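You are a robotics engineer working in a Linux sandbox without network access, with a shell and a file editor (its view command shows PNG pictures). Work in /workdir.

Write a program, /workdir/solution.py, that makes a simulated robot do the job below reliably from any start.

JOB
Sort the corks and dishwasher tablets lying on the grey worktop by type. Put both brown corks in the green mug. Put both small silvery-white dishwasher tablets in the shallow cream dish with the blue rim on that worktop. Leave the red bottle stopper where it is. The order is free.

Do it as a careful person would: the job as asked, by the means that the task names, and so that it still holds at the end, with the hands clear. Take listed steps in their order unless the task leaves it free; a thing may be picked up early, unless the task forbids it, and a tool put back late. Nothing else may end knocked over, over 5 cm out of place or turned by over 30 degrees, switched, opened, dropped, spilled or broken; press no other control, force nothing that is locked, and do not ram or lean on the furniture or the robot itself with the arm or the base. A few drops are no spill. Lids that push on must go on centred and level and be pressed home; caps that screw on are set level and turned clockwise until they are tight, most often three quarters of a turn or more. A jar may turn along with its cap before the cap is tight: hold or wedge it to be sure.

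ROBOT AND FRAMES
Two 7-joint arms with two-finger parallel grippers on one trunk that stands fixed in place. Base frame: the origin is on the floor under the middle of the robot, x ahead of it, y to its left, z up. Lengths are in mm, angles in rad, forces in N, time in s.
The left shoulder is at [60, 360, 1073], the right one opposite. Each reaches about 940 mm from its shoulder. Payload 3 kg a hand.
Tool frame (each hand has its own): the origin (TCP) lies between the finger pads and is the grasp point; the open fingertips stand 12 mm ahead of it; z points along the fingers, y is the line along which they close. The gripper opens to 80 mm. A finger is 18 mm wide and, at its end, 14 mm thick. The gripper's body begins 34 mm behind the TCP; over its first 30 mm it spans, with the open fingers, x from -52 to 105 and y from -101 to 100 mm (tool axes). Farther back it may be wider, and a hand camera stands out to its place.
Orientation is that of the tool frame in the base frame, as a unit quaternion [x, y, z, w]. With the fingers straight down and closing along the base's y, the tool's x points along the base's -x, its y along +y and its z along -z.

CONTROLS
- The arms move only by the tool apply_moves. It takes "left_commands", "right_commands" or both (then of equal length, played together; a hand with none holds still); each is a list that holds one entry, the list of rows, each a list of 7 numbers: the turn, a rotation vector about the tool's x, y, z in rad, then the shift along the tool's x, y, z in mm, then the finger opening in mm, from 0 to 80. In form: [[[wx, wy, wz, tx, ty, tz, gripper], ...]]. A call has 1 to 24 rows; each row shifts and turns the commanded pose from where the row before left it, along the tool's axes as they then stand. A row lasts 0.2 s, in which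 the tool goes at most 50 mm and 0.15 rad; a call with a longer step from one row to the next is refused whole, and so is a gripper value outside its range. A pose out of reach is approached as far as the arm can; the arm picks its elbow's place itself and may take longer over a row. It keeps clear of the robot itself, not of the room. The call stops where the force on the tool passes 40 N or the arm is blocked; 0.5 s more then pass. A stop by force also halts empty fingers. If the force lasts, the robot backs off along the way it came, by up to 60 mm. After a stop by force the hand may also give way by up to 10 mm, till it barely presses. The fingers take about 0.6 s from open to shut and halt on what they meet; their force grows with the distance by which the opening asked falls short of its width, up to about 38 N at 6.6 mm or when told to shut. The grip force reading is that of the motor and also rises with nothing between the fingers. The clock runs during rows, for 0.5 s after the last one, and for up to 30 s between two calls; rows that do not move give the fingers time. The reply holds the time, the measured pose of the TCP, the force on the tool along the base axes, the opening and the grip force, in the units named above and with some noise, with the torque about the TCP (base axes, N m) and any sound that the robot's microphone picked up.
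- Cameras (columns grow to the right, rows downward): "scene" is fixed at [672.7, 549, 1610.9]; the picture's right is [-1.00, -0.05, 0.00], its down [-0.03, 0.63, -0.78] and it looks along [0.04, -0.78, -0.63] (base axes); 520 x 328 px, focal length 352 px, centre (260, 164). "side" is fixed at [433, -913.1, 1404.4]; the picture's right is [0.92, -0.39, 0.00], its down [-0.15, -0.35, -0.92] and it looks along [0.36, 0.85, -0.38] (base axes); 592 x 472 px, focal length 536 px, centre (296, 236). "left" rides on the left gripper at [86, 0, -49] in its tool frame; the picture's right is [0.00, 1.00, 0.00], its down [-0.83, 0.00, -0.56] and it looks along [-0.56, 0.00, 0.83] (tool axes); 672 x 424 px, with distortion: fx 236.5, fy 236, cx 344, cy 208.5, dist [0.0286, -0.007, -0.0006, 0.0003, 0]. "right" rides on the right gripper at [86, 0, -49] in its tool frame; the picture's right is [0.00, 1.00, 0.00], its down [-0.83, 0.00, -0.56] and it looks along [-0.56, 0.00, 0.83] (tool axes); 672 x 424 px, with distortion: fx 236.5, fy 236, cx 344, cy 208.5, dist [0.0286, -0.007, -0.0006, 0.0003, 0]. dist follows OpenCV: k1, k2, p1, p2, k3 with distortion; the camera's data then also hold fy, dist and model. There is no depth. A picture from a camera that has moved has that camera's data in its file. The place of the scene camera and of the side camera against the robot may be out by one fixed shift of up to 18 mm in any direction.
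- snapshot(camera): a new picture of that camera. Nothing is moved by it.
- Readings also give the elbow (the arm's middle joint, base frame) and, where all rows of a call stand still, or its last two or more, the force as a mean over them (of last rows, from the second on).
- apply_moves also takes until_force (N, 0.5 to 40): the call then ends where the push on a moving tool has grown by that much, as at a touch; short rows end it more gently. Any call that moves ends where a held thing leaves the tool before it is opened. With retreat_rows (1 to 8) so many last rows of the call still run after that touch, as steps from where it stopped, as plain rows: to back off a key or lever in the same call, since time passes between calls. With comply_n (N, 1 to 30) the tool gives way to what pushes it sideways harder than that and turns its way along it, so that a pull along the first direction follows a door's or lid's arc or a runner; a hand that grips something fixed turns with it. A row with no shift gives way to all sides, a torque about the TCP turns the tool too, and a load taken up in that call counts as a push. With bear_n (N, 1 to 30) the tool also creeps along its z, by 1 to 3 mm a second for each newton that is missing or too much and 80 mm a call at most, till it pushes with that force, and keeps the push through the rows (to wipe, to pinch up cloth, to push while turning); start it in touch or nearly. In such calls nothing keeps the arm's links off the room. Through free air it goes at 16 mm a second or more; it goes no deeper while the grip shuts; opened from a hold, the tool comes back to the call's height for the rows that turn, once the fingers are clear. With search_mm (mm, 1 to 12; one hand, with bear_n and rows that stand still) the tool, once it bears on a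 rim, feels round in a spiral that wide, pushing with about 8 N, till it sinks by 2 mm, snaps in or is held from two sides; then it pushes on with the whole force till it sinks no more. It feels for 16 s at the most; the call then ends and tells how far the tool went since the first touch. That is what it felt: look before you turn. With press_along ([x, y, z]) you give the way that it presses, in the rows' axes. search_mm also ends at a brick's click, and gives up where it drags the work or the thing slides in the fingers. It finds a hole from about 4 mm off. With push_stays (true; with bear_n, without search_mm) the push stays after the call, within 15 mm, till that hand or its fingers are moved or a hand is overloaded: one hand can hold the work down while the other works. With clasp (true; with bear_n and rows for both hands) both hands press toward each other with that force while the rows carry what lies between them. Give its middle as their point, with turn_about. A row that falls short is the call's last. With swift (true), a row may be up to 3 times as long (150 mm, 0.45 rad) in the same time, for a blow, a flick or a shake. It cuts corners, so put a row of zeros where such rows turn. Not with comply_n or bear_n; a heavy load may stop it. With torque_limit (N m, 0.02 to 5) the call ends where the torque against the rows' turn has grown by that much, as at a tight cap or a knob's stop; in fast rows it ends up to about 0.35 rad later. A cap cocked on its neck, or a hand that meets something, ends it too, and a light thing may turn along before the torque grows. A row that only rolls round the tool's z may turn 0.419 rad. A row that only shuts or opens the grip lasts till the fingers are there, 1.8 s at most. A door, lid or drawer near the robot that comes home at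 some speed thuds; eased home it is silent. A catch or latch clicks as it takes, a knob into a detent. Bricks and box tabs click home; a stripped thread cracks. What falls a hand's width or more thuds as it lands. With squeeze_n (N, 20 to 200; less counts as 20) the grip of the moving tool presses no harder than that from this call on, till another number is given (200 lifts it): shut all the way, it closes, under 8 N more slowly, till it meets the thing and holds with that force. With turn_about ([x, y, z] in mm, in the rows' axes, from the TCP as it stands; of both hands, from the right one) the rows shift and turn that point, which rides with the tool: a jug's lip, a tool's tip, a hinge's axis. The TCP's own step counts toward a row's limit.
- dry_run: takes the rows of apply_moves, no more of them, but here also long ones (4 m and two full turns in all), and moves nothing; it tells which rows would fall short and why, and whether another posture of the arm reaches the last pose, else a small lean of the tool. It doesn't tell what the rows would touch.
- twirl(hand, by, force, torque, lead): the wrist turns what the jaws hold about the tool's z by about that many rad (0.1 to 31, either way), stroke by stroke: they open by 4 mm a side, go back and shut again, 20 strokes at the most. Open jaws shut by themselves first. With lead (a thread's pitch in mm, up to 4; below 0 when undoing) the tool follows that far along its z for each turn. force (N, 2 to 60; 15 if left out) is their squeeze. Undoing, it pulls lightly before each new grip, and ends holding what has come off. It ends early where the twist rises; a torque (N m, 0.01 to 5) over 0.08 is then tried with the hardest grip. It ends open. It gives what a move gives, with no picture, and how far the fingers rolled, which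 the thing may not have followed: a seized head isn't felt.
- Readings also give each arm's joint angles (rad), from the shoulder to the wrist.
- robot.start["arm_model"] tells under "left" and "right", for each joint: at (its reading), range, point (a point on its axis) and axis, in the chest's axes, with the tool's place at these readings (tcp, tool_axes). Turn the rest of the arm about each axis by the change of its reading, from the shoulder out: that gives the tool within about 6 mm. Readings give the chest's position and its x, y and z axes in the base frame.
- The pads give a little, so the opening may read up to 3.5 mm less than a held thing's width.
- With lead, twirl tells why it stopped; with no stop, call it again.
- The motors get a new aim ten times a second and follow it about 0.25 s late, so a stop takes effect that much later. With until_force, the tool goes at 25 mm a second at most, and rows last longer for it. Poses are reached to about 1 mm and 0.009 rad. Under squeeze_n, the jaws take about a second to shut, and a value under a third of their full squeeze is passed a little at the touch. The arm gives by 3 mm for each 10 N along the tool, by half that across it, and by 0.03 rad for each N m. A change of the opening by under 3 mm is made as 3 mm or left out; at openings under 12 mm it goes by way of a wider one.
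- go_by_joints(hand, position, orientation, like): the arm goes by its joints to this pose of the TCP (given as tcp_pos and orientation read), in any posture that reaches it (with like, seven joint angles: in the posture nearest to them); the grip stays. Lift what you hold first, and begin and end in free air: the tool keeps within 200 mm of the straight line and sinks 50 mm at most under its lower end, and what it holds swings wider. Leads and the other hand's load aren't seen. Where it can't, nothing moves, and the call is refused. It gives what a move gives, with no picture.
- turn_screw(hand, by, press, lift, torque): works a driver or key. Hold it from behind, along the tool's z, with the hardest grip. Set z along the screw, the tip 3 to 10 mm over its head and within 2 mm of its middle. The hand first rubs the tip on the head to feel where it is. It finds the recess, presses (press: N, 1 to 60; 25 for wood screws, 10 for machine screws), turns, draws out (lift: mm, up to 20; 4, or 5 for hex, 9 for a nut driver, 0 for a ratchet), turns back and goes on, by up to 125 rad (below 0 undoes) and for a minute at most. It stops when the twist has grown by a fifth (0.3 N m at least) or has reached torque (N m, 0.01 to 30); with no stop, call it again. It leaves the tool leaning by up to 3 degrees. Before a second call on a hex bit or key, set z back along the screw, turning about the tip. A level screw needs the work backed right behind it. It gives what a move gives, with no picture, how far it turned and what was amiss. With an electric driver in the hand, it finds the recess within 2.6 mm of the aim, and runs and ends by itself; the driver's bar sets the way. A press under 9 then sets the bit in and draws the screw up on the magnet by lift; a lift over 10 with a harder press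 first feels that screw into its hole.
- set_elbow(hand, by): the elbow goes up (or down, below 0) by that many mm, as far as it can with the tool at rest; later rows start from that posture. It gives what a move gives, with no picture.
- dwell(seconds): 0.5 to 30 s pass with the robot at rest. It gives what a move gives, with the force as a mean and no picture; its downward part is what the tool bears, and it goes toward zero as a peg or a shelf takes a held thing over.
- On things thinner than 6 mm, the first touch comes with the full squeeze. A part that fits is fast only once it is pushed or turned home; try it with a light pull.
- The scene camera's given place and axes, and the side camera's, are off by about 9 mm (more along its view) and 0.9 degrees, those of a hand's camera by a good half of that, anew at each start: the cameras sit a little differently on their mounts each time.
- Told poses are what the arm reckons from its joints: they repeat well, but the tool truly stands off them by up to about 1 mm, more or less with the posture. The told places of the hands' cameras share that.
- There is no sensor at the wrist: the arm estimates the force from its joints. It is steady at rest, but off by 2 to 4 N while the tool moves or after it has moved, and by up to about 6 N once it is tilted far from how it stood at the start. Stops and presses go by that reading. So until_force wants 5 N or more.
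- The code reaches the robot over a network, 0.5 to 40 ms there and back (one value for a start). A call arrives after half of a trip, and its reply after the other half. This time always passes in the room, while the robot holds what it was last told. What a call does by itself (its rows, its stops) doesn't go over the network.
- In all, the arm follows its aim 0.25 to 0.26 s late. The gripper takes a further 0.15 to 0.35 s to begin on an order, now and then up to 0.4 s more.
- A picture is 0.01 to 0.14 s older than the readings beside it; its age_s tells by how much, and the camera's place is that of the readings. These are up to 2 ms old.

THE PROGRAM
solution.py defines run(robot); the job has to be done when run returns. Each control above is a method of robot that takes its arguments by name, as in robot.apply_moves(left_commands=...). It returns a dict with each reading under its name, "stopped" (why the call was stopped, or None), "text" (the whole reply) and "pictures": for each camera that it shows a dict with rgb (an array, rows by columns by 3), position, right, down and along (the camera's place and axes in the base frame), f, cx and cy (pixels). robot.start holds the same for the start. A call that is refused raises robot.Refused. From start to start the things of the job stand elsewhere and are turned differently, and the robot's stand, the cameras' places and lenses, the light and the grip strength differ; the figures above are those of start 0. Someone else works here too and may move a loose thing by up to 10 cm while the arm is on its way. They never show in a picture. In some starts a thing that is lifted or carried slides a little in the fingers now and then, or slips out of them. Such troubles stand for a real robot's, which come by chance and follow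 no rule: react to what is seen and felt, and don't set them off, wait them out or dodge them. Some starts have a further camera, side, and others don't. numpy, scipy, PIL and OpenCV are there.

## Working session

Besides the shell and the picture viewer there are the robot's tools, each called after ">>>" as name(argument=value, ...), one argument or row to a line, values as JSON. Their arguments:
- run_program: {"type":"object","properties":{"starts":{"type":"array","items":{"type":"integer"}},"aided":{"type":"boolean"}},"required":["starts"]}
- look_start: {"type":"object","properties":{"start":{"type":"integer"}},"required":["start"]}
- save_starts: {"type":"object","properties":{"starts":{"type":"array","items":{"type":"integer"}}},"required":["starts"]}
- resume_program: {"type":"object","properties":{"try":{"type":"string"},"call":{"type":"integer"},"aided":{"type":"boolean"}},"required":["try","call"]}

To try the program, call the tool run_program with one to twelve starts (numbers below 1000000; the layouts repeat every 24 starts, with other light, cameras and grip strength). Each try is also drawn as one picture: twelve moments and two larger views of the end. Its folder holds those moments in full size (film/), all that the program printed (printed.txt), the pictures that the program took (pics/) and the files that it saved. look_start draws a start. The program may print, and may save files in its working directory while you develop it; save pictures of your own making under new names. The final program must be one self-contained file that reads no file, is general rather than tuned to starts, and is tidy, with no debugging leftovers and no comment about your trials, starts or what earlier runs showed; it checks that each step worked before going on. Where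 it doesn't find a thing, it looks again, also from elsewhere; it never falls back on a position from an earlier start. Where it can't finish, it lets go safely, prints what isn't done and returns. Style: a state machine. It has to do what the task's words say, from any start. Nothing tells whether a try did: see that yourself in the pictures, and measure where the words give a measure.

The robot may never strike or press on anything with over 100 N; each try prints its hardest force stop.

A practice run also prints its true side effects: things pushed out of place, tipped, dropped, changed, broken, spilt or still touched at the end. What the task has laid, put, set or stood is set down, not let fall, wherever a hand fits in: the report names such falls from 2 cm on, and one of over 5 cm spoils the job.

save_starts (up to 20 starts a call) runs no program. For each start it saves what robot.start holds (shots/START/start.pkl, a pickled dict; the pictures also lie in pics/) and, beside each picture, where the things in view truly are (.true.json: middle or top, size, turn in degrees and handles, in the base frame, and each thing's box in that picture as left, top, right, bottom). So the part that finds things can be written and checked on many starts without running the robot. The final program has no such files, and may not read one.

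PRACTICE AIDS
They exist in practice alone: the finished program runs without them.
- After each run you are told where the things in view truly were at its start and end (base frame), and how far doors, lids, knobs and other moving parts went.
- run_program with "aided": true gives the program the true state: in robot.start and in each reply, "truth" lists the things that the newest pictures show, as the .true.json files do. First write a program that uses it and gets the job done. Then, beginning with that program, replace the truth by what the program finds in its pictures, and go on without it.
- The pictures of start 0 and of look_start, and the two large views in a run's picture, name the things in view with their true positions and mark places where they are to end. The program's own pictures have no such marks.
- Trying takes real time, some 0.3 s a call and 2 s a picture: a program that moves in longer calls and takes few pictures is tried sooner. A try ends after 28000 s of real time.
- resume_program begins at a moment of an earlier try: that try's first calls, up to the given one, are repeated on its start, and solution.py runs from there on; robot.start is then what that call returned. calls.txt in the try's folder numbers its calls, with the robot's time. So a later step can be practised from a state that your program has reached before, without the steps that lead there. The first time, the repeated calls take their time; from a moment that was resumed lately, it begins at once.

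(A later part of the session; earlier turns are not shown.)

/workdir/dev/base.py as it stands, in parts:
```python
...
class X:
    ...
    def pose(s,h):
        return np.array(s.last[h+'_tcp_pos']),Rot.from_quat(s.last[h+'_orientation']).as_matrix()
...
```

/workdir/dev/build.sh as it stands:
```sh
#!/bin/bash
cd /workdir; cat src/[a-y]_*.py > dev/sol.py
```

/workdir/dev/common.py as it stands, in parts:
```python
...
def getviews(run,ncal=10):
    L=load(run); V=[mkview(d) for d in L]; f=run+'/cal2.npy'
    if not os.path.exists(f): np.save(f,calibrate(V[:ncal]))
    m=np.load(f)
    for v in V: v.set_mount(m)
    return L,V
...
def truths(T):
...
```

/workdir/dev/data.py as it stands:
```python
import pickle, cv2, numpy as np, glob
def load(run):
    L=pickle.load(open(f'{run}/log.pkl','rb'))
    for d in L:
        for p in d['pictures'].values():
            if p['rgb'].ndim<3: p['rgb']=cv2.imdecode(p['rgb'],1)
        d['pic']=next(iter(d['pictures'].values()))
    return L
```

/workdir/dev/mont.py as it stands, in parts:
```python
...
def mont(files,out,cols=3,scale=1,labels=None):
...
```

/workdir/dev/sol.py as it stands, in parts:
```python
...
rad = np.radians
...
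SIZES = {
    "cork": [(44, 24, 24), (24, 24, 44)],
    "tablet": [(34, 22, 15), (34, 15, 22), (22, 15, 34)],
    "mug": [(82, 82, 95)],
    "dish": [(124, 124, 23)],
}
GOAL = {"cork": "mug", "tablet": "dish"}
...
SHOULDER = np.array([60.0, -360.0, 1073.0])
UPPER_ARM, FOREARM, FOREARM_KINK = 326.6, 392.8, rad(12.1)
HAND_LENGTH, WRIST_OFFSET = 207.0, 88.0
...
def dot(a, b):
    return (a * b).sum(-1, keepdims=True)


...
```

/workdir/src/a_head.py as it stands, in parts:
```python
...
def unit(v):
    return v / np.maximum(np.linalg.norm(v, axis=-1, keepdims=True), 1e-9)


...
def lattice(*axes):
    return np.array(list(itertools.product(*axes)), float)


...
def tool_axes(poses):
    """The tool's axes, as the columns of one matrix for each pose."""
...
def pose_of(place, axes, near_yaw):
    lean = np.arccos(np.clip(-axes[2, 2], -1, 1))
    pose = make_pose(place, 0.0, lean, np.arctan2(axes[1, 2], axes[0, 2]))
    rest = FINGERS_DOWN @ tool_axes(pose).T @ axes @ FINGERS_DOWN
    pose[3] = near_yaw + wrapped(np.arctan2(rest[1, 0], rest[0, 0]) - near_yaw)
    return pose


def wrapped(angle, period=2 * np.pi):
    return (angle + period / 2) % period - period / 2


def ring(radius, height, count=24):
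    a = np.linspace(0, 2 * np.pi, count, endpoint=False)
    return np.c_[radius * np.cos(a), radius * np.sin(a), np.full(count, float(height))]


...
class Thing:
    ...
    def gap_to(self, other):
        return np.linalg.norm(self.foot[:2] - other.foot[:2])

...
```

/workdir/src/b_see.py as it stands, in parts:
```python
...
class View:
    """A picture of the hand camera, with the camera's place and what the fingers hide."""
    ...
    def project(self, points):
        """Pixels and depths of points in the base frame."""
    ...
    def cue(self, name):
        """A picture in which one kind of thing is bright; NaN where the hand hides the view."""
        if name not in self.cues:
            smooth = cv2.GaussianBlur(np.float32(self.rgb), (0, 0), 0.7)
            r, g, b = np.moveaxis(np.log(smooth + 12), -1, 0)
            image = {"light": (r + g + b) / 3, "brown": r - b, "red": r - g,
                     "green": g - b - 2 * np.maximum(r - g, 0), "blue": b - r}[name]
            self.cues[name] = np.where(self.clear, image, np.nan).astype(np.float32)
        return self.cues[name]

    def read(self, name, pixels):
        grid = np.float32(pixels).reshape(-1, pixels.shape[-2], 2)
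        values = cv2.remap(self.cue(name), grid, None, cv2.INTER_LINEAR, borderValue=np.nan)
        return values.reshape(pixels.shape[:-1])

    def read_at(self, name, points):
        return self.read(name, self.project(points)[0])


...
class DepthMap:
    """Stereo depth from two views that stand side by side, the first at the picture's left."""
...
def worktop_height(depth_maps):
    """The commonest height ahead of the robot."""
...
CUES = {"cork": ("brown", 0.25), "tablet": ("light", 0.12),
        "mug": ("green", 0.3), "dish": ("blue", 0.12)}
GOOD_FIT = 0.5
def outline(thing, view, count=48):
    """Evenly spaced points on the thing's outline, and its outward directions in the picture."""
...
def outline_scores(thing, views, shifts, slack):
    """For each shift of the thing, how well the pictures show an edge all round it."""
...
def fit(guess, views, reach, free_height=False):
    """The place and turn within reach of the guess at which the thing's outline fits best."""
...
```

View /workdir/out/m.png

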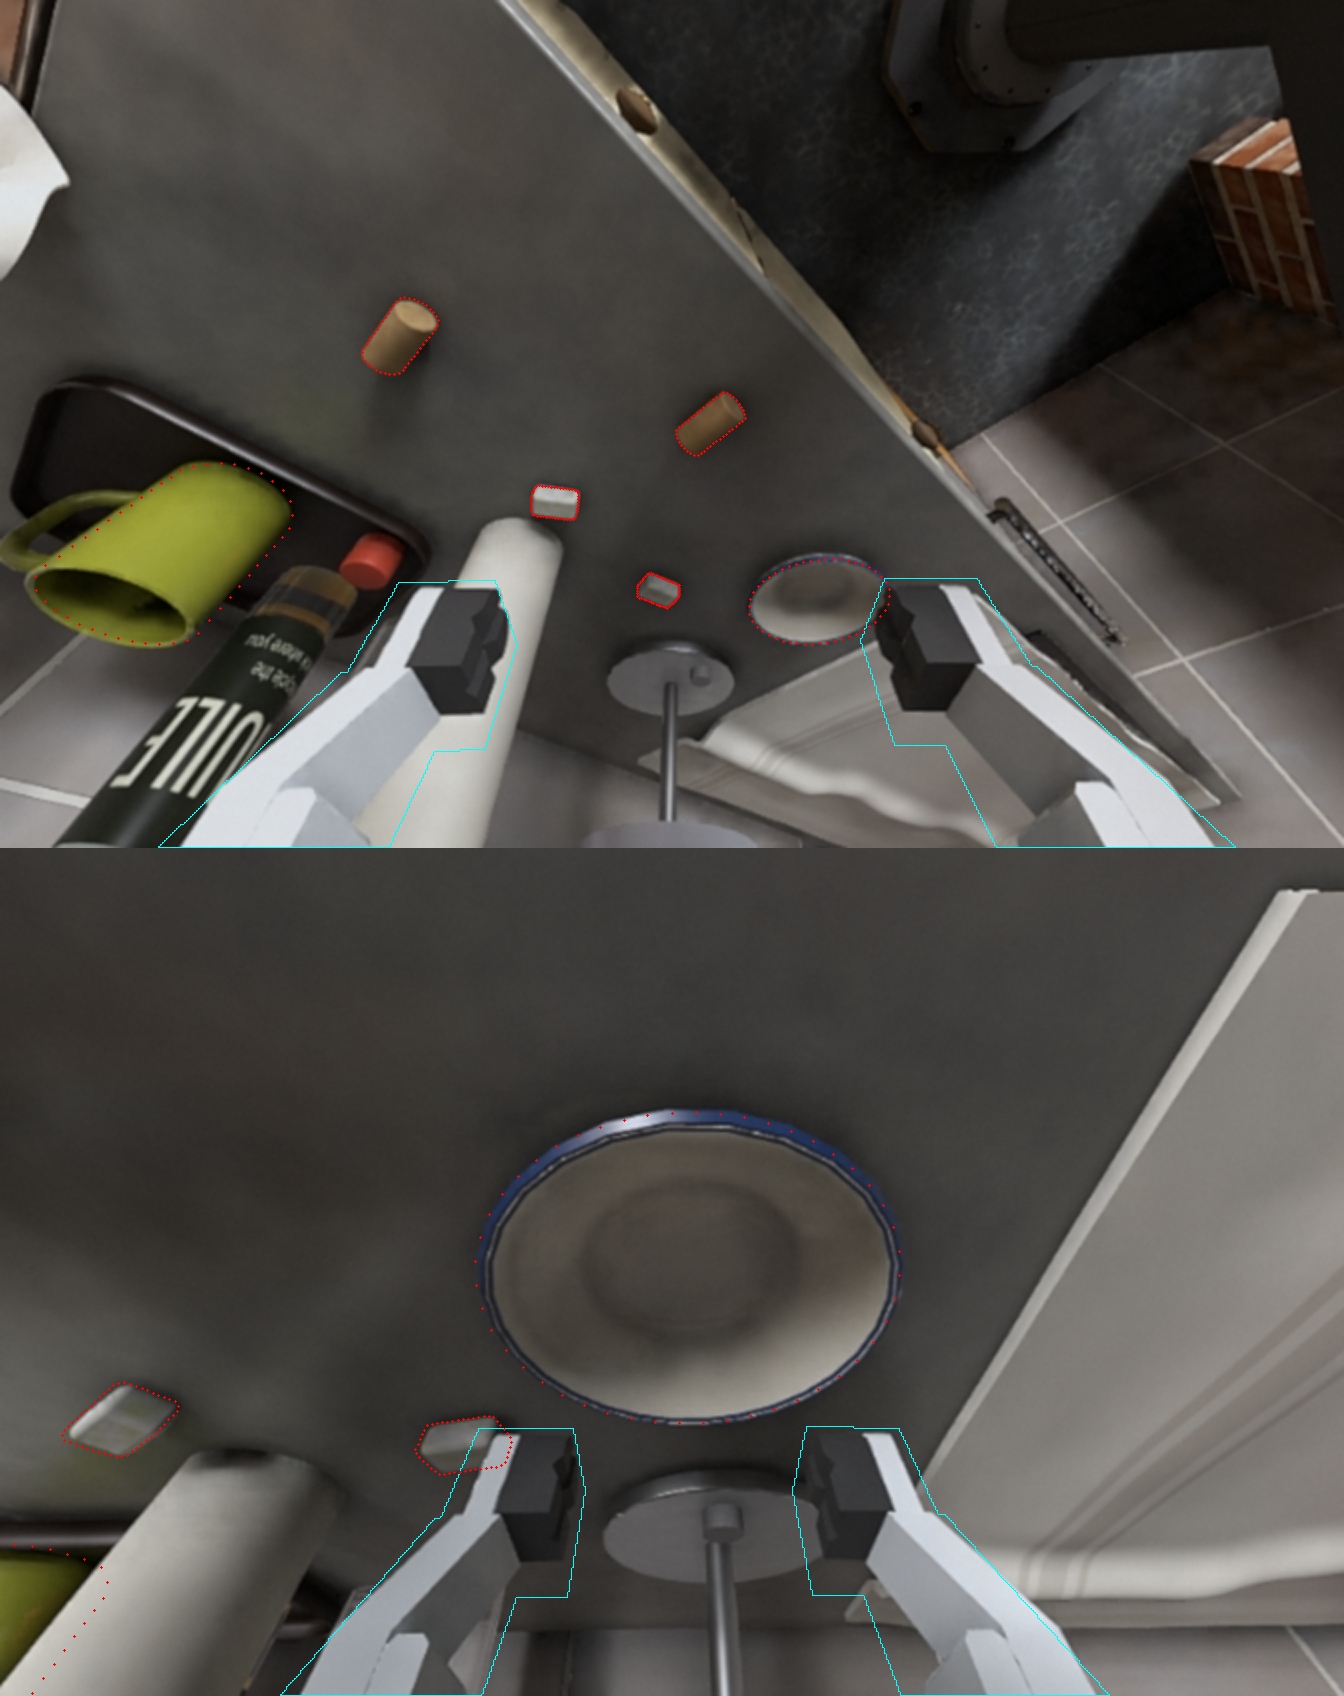

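```bash
cd /workdir; python3 - <<'E'
s=open('src/b_see.py').read()
s=s.replace('''            smooth = cv2.GaussianBlur(np.float32(self.rgb), (0, 0), 0.7)
            r, g, b = np.moveaxis(np.log(smooth + 12), -1, 0)
            image = {"light": (r + g + b) / 3, "brown": r - b, "red": r - g,
                     "green": g - b - 2 * np.maximum(r - g, 0), "blue": b - r}[name]
            self.cues[name] = np.where(self.clear, image, np.nan).astype(np.float32)
''','''            plain = np.moveaxis(cv2.GaussianBlur(np.float32(self.rgb), (0, 0), 0.7), -1, 0)
            r, g, b = np.log(plain + 12)
            green = plain[1] - plain[2] - 2 * np.maximum(plain[0] - 1.1 * plain[1], 0)
            image = {"light": (r + g + b) / 3, "brown": r - b, "red": r - g, "blue": b - r,
                     "green": np.log(np.maximum(green, 0) + 50)}[name]
            self.cues[name] = np.where(self.clear, image, np.nan).astype(np.float32)
''')
s=s.replace('"mug": ("green", 0.3)','"mug": ("green", 0.2)')
s+='''

def likely_places(kind, views, level):
    """Where a thing of this kind may stand, from the views laid over each other as a plan."""
    cue, contrast = CUES[kind]
    length, width, height = SIZES[kind][0]
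    cell = 3
    xs, ys = np.arange(450, 1130, cell), np.arange(-650, 350, cell)
    z = level + (height if kind == "dish" else height / 2)
    plan = np.stack(np.broadcast_arrays(xs[:, None], ys, z), -1)
    radius = np.hypot(*np.mgrid[-25:26, -25:26]) * cell
    if kind == "dish":
        core = np.abs(radius - length / 2 + 1) < 3
        round_it = np.abs(np.abs(radius - length / 2 + 1) - 8) < 3
    else:
        core, round_it = radius < width / 2, np.abs(radius - length / 2 - 12) < 4
    pattern = np.float32(core / core.sum() - round_it / round_it.sum())
    total, seen = np.zeros(plan.shape[:2]), np.zeros(plan.shape[:2])
    for view in views:
        image = view.read_at(cue, plan)
        known = np.isfinite(image)
        if known.any():
            filled = np.where(known, image, np.median(image[known]))
            total += np.tanh(cv2.filter2D(filled, -1, pattern) / (3 * contrast))
            seen += cv2.blur(np.float32(known), (9, 9))
    response = total / np.maximum(seen, max(1, len(views) / 3))
    i, j = np.nonzero((response == ndimage.maximum_filter(response, 9)) & (response > 0.06))
    order = np.argsort(-response[i, j])
    return np.c_[xs[i], ys[j], np.full(len(i), level)][order]


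def looks_right(thing, views):
    """Whether a cork or tablet stands out from all round it, and has the right colour."""
    if thing.kind not in GOAL:
        return True
    core = lattice(*[(-4, 0, 4)] * 3) + thing.middle
    around = ring(thing.size[0] / 2 + 14, 0) + thing.foot
    red, brown = (np.mean([np.nanmedian(view.read_at(cue, core))
                           - np.nanmedian(view.read_at(cue, around)) for view in views])
                  for cue in ("red", "brown"))
    thing.dbg = (round(float(red), 2), round(float(brown), 2))
    if outline_scores(thing, views, np.zeros((1, 3)), 4.0)[0] < GOOD_FIT:
        return False
    return 0.05 < red < 0.7 * brown if thing.kind == "cork" else brown < 0.2 and red < 0.15


def refine(guess, views, room, reach):
    """The guess fitted to the views that show it, in its best way of resting; None if none do."""
    showing = [view for view in views if room.shows(view, guess)]
    if not showing:
        return None
    free_height = len(showing) > 2
    best = None
    for size in SIZES[guess.kind]:
        thing = fit(Thing(guess.kind, size, guess.foot), showing, reach, free_height)
        if best is None or thing.score > best.score + 0.05:
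            best = thing
        if not 0.3 < best.score < 0.8:
            break
    showing = [view for view in showing if room.shows(view, best)]
    if showing and best.score > GOOD_FIT and looks_right(best, showing):
        return best
    return None


def find(kind, views, room, level, near=None):
    """The things of this kind that the views show, the surest first."""
    places = likely_places(kind, views, level)
    if near is not None:
        places = places[np.linalg.norm(places[:, :2] - near[:2], axis=1) < 160]
    size = SIZES[kind][0]
    fitted = [refine(Thing(kind, size, place), views, room, 30 if kind == "mug" else 12)
              for place in places[:10 if kind in GOAL else 3]]
    things = []
    for thing in sorted(filter(None, fitted), key=lambda t: -t.score):
        if all(thing.gap_to(other) > 0.8 * size[1] for other in things):
            things.append(thing)
    return things
'''
open('src/b_see.py','w').write(s)
E
cat > src/c_room.py <<'E'


# --------------------------------------------------------------------------------- obstacles

class Room:
    """The worktop's height, and the distance to whatever stands on it or hangs over it."""
    CELL = 6.0
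    LOWEST = 30.0   # lower things are lost in the noise of the stereo depth

    def __init__(self, depth_maps):
        self.level = worktop_height(depth_maps)
        self.corner = np.array([460.0, -680.0, self.level])
        shape = (114, 170, 86)
        cells = np.float32(np.moveaxis(np.indices(shape), 0, -1) * self.CELL + self.corner)
        self.cells = cells.reshape(-1, shape[2], 3)
        solid, empty = np.zeros((2, *self.cells.shape[:2]), np.int8)
        for depth in depth_maps:
            behind = depth.behind(self.cells)
            solid += (behind > -1) & (behind < 45)
            empty += behind < -8
        high = self.cells[..., 2] > self.level + self.LOWEST
        self.solid = ((solid >= 2) & (solid > empty) & high).reshape(shape)
        self.measure()

    def leave_out(self, thing):
        """Take a thing out of the map, as its own shape is known better."""
        apart = np.linalg.norm(self.cells[..., :2] - thing.foot[:2], axis=-1)
        inside = (apart < thing.size[0] / 2 + 16) & (self.cells[..., 2] < thing.top + 25)
        self.solid &= ~inside.reshape(self.solid.shape)
        self.measure()

    def measure(self):
        labels, _ = ndimage.label(self.solid)
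        self.solid &= (np.bincount(labels.ravel()) >= 40)[labels]
        self.field = np.float32((ndimage.distance_transform_edt(~self.solid) - 0.5) * self.CELL)

    def distance(self, points):
        index = (points - self.corner) / self.CELL
        inside = np.clip(index, 0, np.array(self.field.shape) - 1)
        within = ndimage.map_coordinates(self.field, np.moveaxis(inside, -1, 0), order=1)
        return within + np.linalg.norm(index - inside, axis=-1) * self.CELL

    def shows(self, view, thing):
        """Whether most of the thing's outline is in the picture, with nothing in front of it."""
        points, _ = outline(thing, view)
        if np.isfinite(view.read_at("light", points)).mean() < (0.8 if thing.kind in GOAL else 0.4):
            return False
        way = view.place - thing.middle
        sight = thing.middle + np.arange(thing.size[0], np.linalg.norm(way), 6)[:, None] * unit(way)
        return thing.kind not in GOAL or (self.distance(sight) > 0).all()


# -------------------------------------------------------------------------- the arm's body

def balls(radius, *axes):
    centres = lattice(*axes)
    return np.c_[centres, np.full(len(centres), radius)]


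# Balls (x, y, z, radius) that fill the hand, in the tool frame.
ACROSS = np.linspace(-89, 89, 11)
HAND = np.concatenate([
    balls(13, (-9, 9), ACROSS, (-48,)), balls(13, (-13, 13), ACROSS, (-69,)),
    balls(13, (-17, 17), ACROSS, (-90,)),
    balls(15, (-39,), (-3, 3), (-62, -78)),                                 # the box on its back
    [[88, 0, -52, 19], [70, 0, -66, 9], [57, 0, -75, 9], [44, 0, -84, 9]],  # the camera
    balls(45, (0,), (0,), (-130, -165, -200, -225)),
    balls(24, (-8, 8), (-48, -70), (-126,)), [[0, 56, -112, 14]]])
FINGER = np.concatenate([
    balls(4, (-5.5, 0, 5.5), (3.5, 10.5), (8, 1, -5)),
    balls(6, (-4, 4), (13,), (-12,)), balls(6, (-4, 4), (17,), (-21,)),
    balls(6, (-5, 5), (21,), (-30,))])
# Balls (along the forearm, to its left, radius) that fill the wrist, from the wrist's centre.
WRIST = np.array([[0, 0, 55], [0, 45, 55], [0, 82, 50], [-65, 75, 45], [-130, 45, 45],
                  [-195, 0, 60], [-270, 0, 60]], float)


def fingers(opening):
    left = FINGER + [0, opening / 2, 0, 0]
    return np.r_[left, left * [1, -1, 1, 1]]


def posture(poses):
    """With the elbow up: the wrist's centre, the forearm's direction and its left, and by how
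    much the pose lies beyond what the joints allow."""
    axes = tool_axes(poses)
    z = axes[..., 2]
    flange = poses[..., :3] - HAND_LENGTH * z
    forearm = outward = unit((flange - SHOULDER) * [1, 1, 0])
    for _ in range(2):
        offset = unit(forearm - dot(forearm, z) * z)
        wrist = flange - WRIST_OFFSET * offset
        reach = np.linalg.norm(wrist - SHOULDER, axis=-1, keepdims=True)
        corner = (FOREARM ** 2 + reach ** 2 - UPPER_ARM ** 2) / (2 * FOREARM * reach)
        pitch = (np.arcsin((wrist - SHOULDER)[..., 2:] / reach)
                 - np.arccos(np.clip(corner, -1, 1)) - FOREARM_KINK)
        forearm = np.cos(pitch) * unit((wrist - SHOULDER) * [1, 1, 0]) + np.sin(pitch) * [0, 0, 1]
    bend = np.arccos(np.clip(dot(forearm, z), -1, 1)) * np.sign(dot(offset, outward))
    left = np.cross(offset, z)
    about = poses[..., 3:4] - np.arctan2(outward[..., 1:2], outward[..., :1])
    spin = np.arctan2(-dot(axes[..., 0], left), -dot(axes[..., 0], offset))
    spin = about + wrapped(spin - about)
    beyond = [reach - (UPPER_ARM + FOREARM - 3), 300 - reach, 100 * (0.25 - bend),
              100 * (spin - rad(200)), 100 * (rad(-108) - spin)]
    return wrist, forearm, left, np.maximum(beyond, 0).sum(0)[..., 0]


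def placed(points, poses):
    """Points of the tool frame in the base frame, for each pose."""
    return points[:, :3] @ np.swapaxes(tool_axes(poses), -1, -2) + poses[..., None, :3]


def body(poses, tip):
    """Centres and radii of the balls at the tip, of the hand and of the wrist, for each pose."""
    wrist, forearm, left, _ = posture(poses)
    arm = (wrist[..., None, :] + WRIST[:, :1] * forearm[..., None, :]
           + WRIST[:, 1:2] * left[..., None, :])
    hand = np.r_[tip, HAND]
    return np.concatenate([placed(hand, poses), arm], -2), np.r_[hand[:, 3], WRIST[:, 2]]
E
dev/build.sh
cat > dev/t2.py <<'E'
from common import *
out=[]
for s in (0,1,2,4,6):
    L,V=getviews(f'runs/005_start{s}')
    t0=time.time(); room=Room([DepthMap(a,b) for a,b in zip(V[:6],V[1:7])]); print('==',s,round(room.level,1),'%.1fs'%(time.time()-t0))
    T=truths(L[3]['truth'])
    for k in SIZES:
        t0=time.time(); F=find(k,V[:10],room,room.level)
        print(' ',k,'%.1fs'%(time.time()-t0),*[f"{f.foot-min([t for t in T if t.kind==k],key=f.gap_to).foot} {f.size[2]} {f.score:.2f} {getattr(f,'dbg','')}" for f in F])
        if k=='mug': room.leave_out(F[0])
    h=(room.solid*np.arange(86)).max(2)*6
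    im=cv2.applyColorMap(np.uint8(h*.5),cv2.COLORMAP_TURBO); im[h==0]=0; im=cv2.resize(im,None,fx=3.5,fy=3.5,interpolation=0)
    dy=-50 if s in(2,6) else 0
    for cx,cy,r in ((850,-165,36),(909,75,78),(950,-355,41),(1010,-265,36),(761,-441,4),(701,-553,4),(860,-471,4)): cv2.circle(im,(int(((cy+dy+680)/6+.5)*3.5),int(((cx-460)/6+.5)*3.5)),int(r/6*3.5),(255,255,255),1)
    out.append(im)
L=load('runs/003_start0')
for d in L[-2:]:
    st=d['state']; pose=pose_of(np.array(st['right_tcp_pos']),Rotation.from_quat(st['right_orientation']).as_matrix(),.8)
    v=View(d['pic'],pose_of(np.array(st['left_tcp_pos']),Rotation.from_quat(st['left_orientation']).as_matrix(),.8),80)
    c,r=body(pose,fingers(80)); px,dep=v.project(c); im=cv2.resize(v.rgb[...,::-1],None,fx=1.6,fy=1.6); m=np.zeros(im.shape[:2],np.uint8)
    for q,dd,rr in zip(px,dep,r): cv2.circle(m,tuple(np.int32(q*1.6)),int(rr*236/dd*1.6),1,-1)
    cv2.drawContours(im,cv2.findContours(m,cv2.RETR_LIST,cv2.CHAIN_APPROX_SIMPLE)[0],-1,(0,0,255),1)
    out.append(im[200:640,150:745])
mont(out[:4]+out[5:],'out/m.png',3)
E
python3 dev/t2.py
```

```text
== 0 891.1 1.4s
  cork 1.3s [-1.6  0.6 -0.3] 24 0.64 (0.17, 0.46) [-1.   0.6 -0.5] 24 0.63 (0.18, 0.47) [272.3  65.6  -2.6] 24 0.55 (0.07, 0.24)
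  tablet 2.5s [-0.6  0.3  0.3] 15 0.90 (-0.01, -0.01) [-0.4  0.7  1.1] 15 0.89 (0.01, 0.05) [214.  321.4   8.5] 15 0.66 (-0.0, -0.01) [  13.3 -320.7    2.6] 22 0.65 (-0.02, -0.05) [ -7.6 180.6   8.9] 15 0.64 (-0.01, -0.0)
  mug 0.3s [-2.2  0.4  1.4] 95 0.76 
  dish 0.2s [-1.8 -0.4  2.5] 23 0.71 
== 1 893.1 1.3s
  cork 1.0s [-0.6  0.3 -0.8] 24 0.64 (0.16, 0.45) [ 0.9 -0.5 -2.4] 24 0.62 (0.17, 0.46)
  tablet 2.4s [ 0.9 -0.4 -0.5] 15 0.92 (-0.01, -0.05) [ 0.8 -0.4 -0.2] 15 0.90 (0.01, 0.04) [272.4 290.9   7.4] 15 0.67 (-0.01, -0.02) [ 26.1 143.3   8.8] 15 0.64 (-0.01, -0.0) [ -40.6 -251.1    5.6] 22 0.63 (-0.03, -0.05) [-173.5  327.1    3.1] 15 0.52 (0.01, 0.01) [-74.8 366.1   7.5] 15 0.51 (0.01, 0.02)
  mug 0.2s [-0.3 -0.4  0.9] 95 0.77 
  dish 0.2s [ 0.4 -0.9 -0.1] 23 0.74 
== 2 893.1 1.3s
  cork 1.2s [ 0.2  0.6 -1.9] 24 0.63 (0.17, 0.46) [ 1.   0.7 -1.9] 24 0.63 (0.17, 0.46)
  tablet 2.2s [0.3 0.7 0.4] 15 0.90 (-0.02, -0.04) [ 1.   0.2 -0. ] 15 0.87 (0.0, 0.04) [ 37.2 198.6   5.2] 15 0.67 (-0.01, -0.0) [ 100.3 -243.8   -2.9] 15 0.62 (-0.02, -0.04) [-114.7  415.2    4.8] 15 0.52 (0.01, 0.03)
  mug 0.2s [-1.   0.9  0.2] 95 0.76 
  dish 0.2s [ 0.2 -0.   0.8] 23 0.69 
== 4 890.8 1.1s
  cork 1.1s [-2.   1.4 -2.2] 24 0.62 (0.17, 0.46) [-0.9  1.8 -2.9] 24 0.61 (0.17, 0.46)
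  tablet 2.7s [-0.9  1.7 -0.9] 15 0.91 (-0.01, 0.01) [-0.2  1.8 -1.4] 15 0.89 (0.01, 0.02) [234.5 243.8   6.5] 15 0.67 (-0.01, -0.02) [ 17.5 125.3   3.6] 15 0.66 (-0.01, -0.01) [   1.  -354.5    4.2] 22 0.62 (-0.03, -0.06)
  mug 0.2s [-2.1  1.3  0. ] 95 0.77 
  dish 0.2s [-1.2  1.4 -0.5] 23 0.69 
== 6 887.6 1.2s
  cork 1.1s [-2.   0.  -3.1] 24 0.63 (0.17, 0.46) [-0.6  0.  -3.6] 24 0.62 (0.17, 0.46)
  tablet 1.9s [-1.6 -0.3 -1.1] 15 0.91 (-0.01, -0.02) [-1.3 -0.3 -1.1] 15 0.88 (-0.02, 0.0) [-44.1 106.4   0.6] 15 0.66 (-0.01, 0.0) [ -17.1 -335.5   -3.5] 15 0.60 (-0.02, -0.04) [-189.8  328.2    3.6] 15 0.53 (0.01, 0.03)
  mug 0.2s [-2.8 -0.  -0.9] 95 0.74 
  dish 0.2s [-1.2 -0.4 -0.8] 23 0.68 
```

View /workdir/out/m.png

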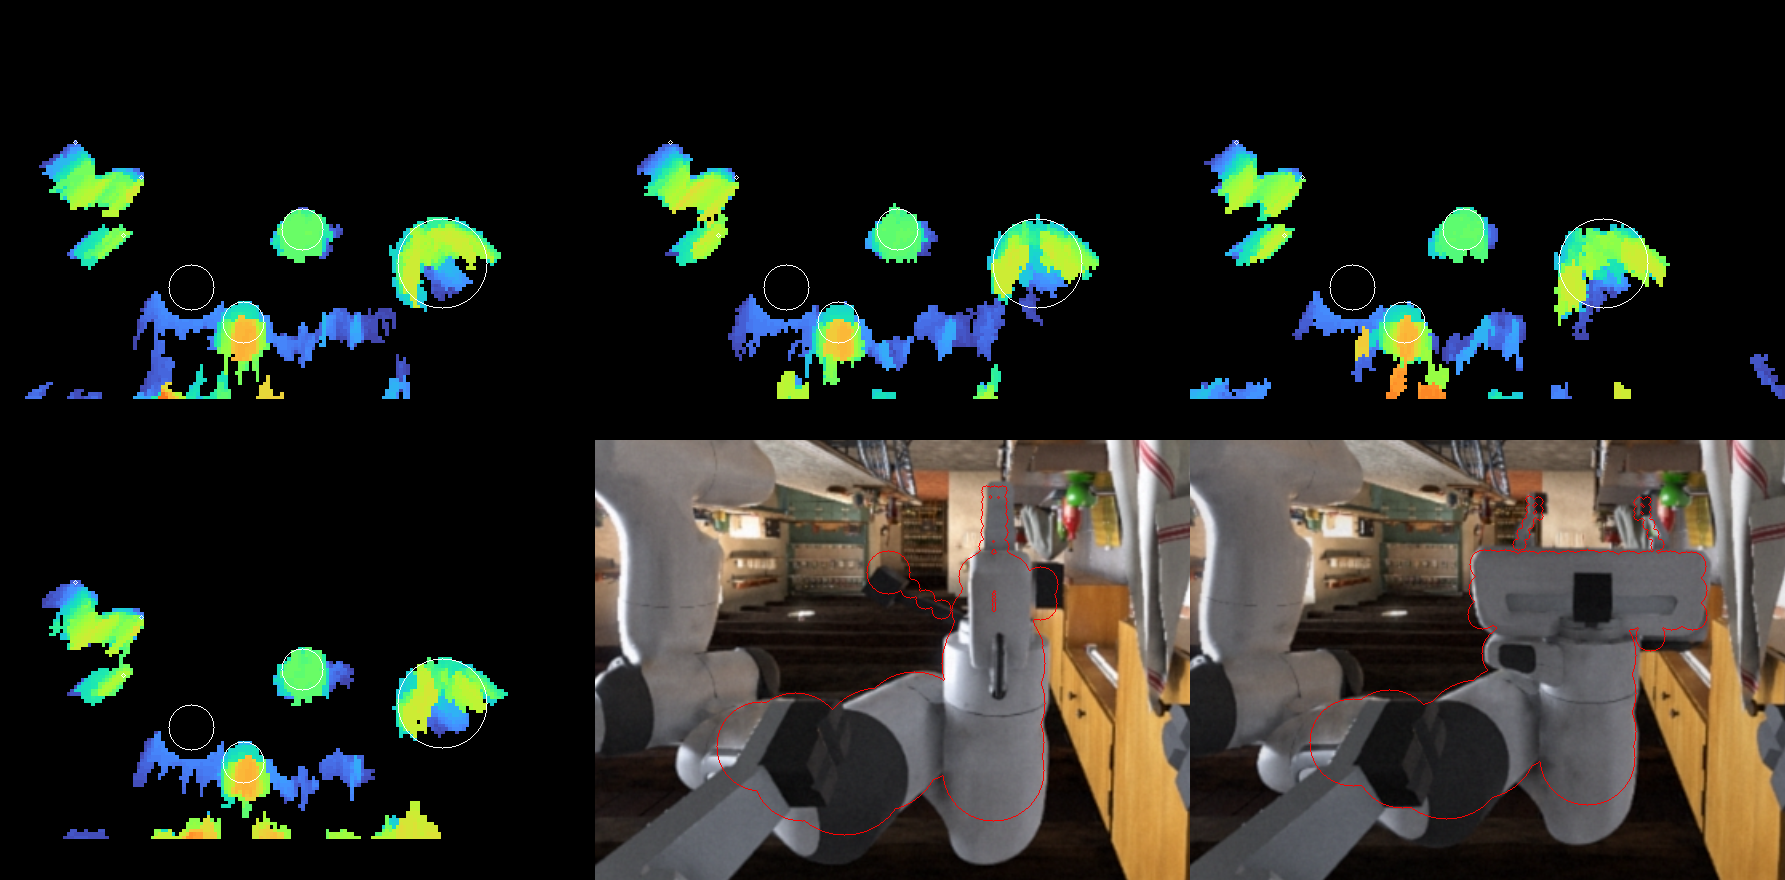

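```bash
cd /workdir && ls && ls src dev runs && cat src/a_head.py
```

```text
dev
out
pics
runs
shots
solution.py
src
start0
dev:
base.py
build.sh
cal.py
cams.py
common.py
data.py
mont.py
sol.py
st.py
summ.py
t1.py
t2.py

runs:
003_start0
004_start0
005_start0
005_start1
005_start10
005_start2
005_start3
005_start4
005_start6
005_start9
006_start9

src:
a_head.py
b_see.py
c_room.py
"""Sort the corks into the green mug and the dishwasher tablets into the dish.

The right hand does the work and its camera does the looking.  A survey calibrates that camera,
maps the obstacles by stereo and finds the things by fitting their outlines.  A state machine
(class Sorter) then moves one thing at a time and checks every step.

Lengths are in mm and angles in rad, in the base frame.  A pose is six numbers: the TCP's place,
the hand's yaw, and the lean of the fingers from straight down toward +x and toward +y.
"""
import itertools
from dataclasses import dataclass

import cv2
import numpy as np
from scipy import ndimage
from scipy.optimize import least_squares
from scipy.spatial.transform import Rotation

rad = np.radians

# The things: length, width and height of each way in which they can rest.
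SIZES = {
    "cork": [(44, 24, 24), (24, 24, 44)],
    "tablet": [(34, 22, 15), (34, 15, 22), (22, 15, 34)],
    "mug": [(82, 82, 95)],
    "dish": [(124, 124, 23)],
}
GOAL = {"cork": "mug", "tablet": "dish"}
WANTED = 2
MUG_WALL = 4.5
DISH_FLOOR = 4.0

# The arm.
SHOULDER = np.array([60.0, -360.0, 1073.0])
UPPER_ARM, FOREARM, FOREARM_KINK = 326.6, 392.8, rad(12.1)
HAND_LENGTH, WRIST_OFFSET = 207.0, 88.0
FINGERS_DOWN = np.diag([-1.0, 1.0, -1.0])
OPEN = 80.0


# ---------------------------------------------------------------------------------- geometry

def unit(v):
    return v / np.maximum(np.linalg.norm(v, axis=-1, keepdims=True), 1e-9)


def dot(a, b):
    return (a * b).sum(-1, keepdims=True)


def heading(angle):
    return np.array([np.cos(angle), np.sin(angle), 0.0])


def turn_z(angle):
    return Rotation.from_rotvec([0, 0, angle]).as_matrix()


def lattice(*axes):
    return np.array(list(itertools.product(*axes)), float)


def make_pose(place, yaw=0.0, lean=0.0, toward=0.0):
    return np.r_[place, yaw, lean * heading(toward)[:2]]


def shifted(pose, shift):
    return np.r_[pose[:3] + shift, pose[3:]]


def tool_axes(poses):
    """The tool's axes, as the columns of one matrix for each pose."""
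    flat = np.reshape(poses, (-1, 6))
    zero = np.zeros(len(flat))
    lean = Rotation.from_rotvec(np.c_[flat[:, 5], -flat[:, 4], zero])
    yaw = Rotation.from_rotvec(np.c_[zero, zero, flat[:, 3]])
    return ((lean * yaw).as_matrix() @ FINGERS_DOWN).reshape(np.shape(poses)[:-1] + (3, 3))


def pose_of(place, axes, near_yaw):
    lean = np.arccos(np.clip(-axes[2, 2], -1, 1))
    pose = make_pose(place, 0.0, lean, np.arctan2(axes[1, 2], axes[0, 2]))
    rest = FINGERS_DOWN @ tool_axes(pose).T @ axes @ FINGERS_DOWN
    pose[3] = near_yaw + wrapped(np.arctan2(rest[1, 0], rest[0, 0]) - near_yaw)
    return pose


def wrapped(angle, period=2 * np.pi):
    return (angle + period / 2) % period - period / 2


def ring(radius, height, count=24):
    a = np.linspace(0, 2 * np.pi, count, endpoint=False)
    return np.c_[radius * np.cos(a), radius * np.sin(a), np.full(count, float(height))]


@dataclass(eq=False)
class Thing:
    kind: str
    size: tuple
    foot: np.ndarray    # the middle of its underside
    yaw: float = 0.0
    score: float = 0.0  # how well its outline matched, up to 1

    @property
    def middle(self):
        return self.foot + [0, 0, self.size[2] / 2]

    @property
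    def top(self):
        return self.foot[2] + self.size[2]

    @property
    def upright_round(self):
        return self.size[0] == self.size[1]

    def gap_to(self, other):
        return np.linalg.norm(self.foot[:2] - other.foot[:2])

    def corners(self):
        """Points whose convex hull is the thing."""
        a, b, h = self.size[0] / 2, self.size[1] / 2, self.size[2]
        if self.kind == "mug":
            own = np.r_[ring(a - 8, 0), ring(a - 2, 9), ring(a, h, 36)]
        elif self.kind == "dish":
            own = np.r_[ring(a / 2, 0), ring(a, h - 1, 48)]
        elif self.kind == "tablet":
            own = np.concatenate([
                lattice((i - a, a - i), (j - b, b - j), (k, h - k))
                for i, j, k in ((0, 2, 2), (2, 0, 2), (2, 2, 0))])
        elif self.upright_round:
            own = np.r_[ring(a, 0, 16), ring(a, h, 16)]
        else:
            own = np.r_[ring(b, 0.5 - a, 16), ring(b, a - 0.5, 16)][:, ::-1] + [0, 0, b]
        return own @ turn_z(self.yaw).T + self.foot

    def distance(self, points):
        """Signed distance from the points to the thing; the mug is hollow."""
        d = points - self.middle
        up = np.abs(d[..., 2]) - self.size[2] / 2
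        if self.upright_round:
            out = np.hypot(d[..., 0], d[..., 1]) - self.size[0] / 2
            if self.kind == "mug":
                out = np.abs(out + MUG_WALL / 2) - MUG_WALL / 2
            parts = [out, up]
        else:
            parts = [np.abs(d @ heading(self.yaw)) - self.size[0] / 2,
                     np.abs(d @ heading(self.yaw + np.pi / 2)) - self.size[1] / 2, up]
        outside = np.sqrt(sum(np.maximum(p, 0) ** 2 for p in parts))
        return outside + np.minimum(np.maximum.reduce(parts), 0)

    def holds(self, other):
        return self.gap_to(other) < self.size[0] / 2 - 8
```

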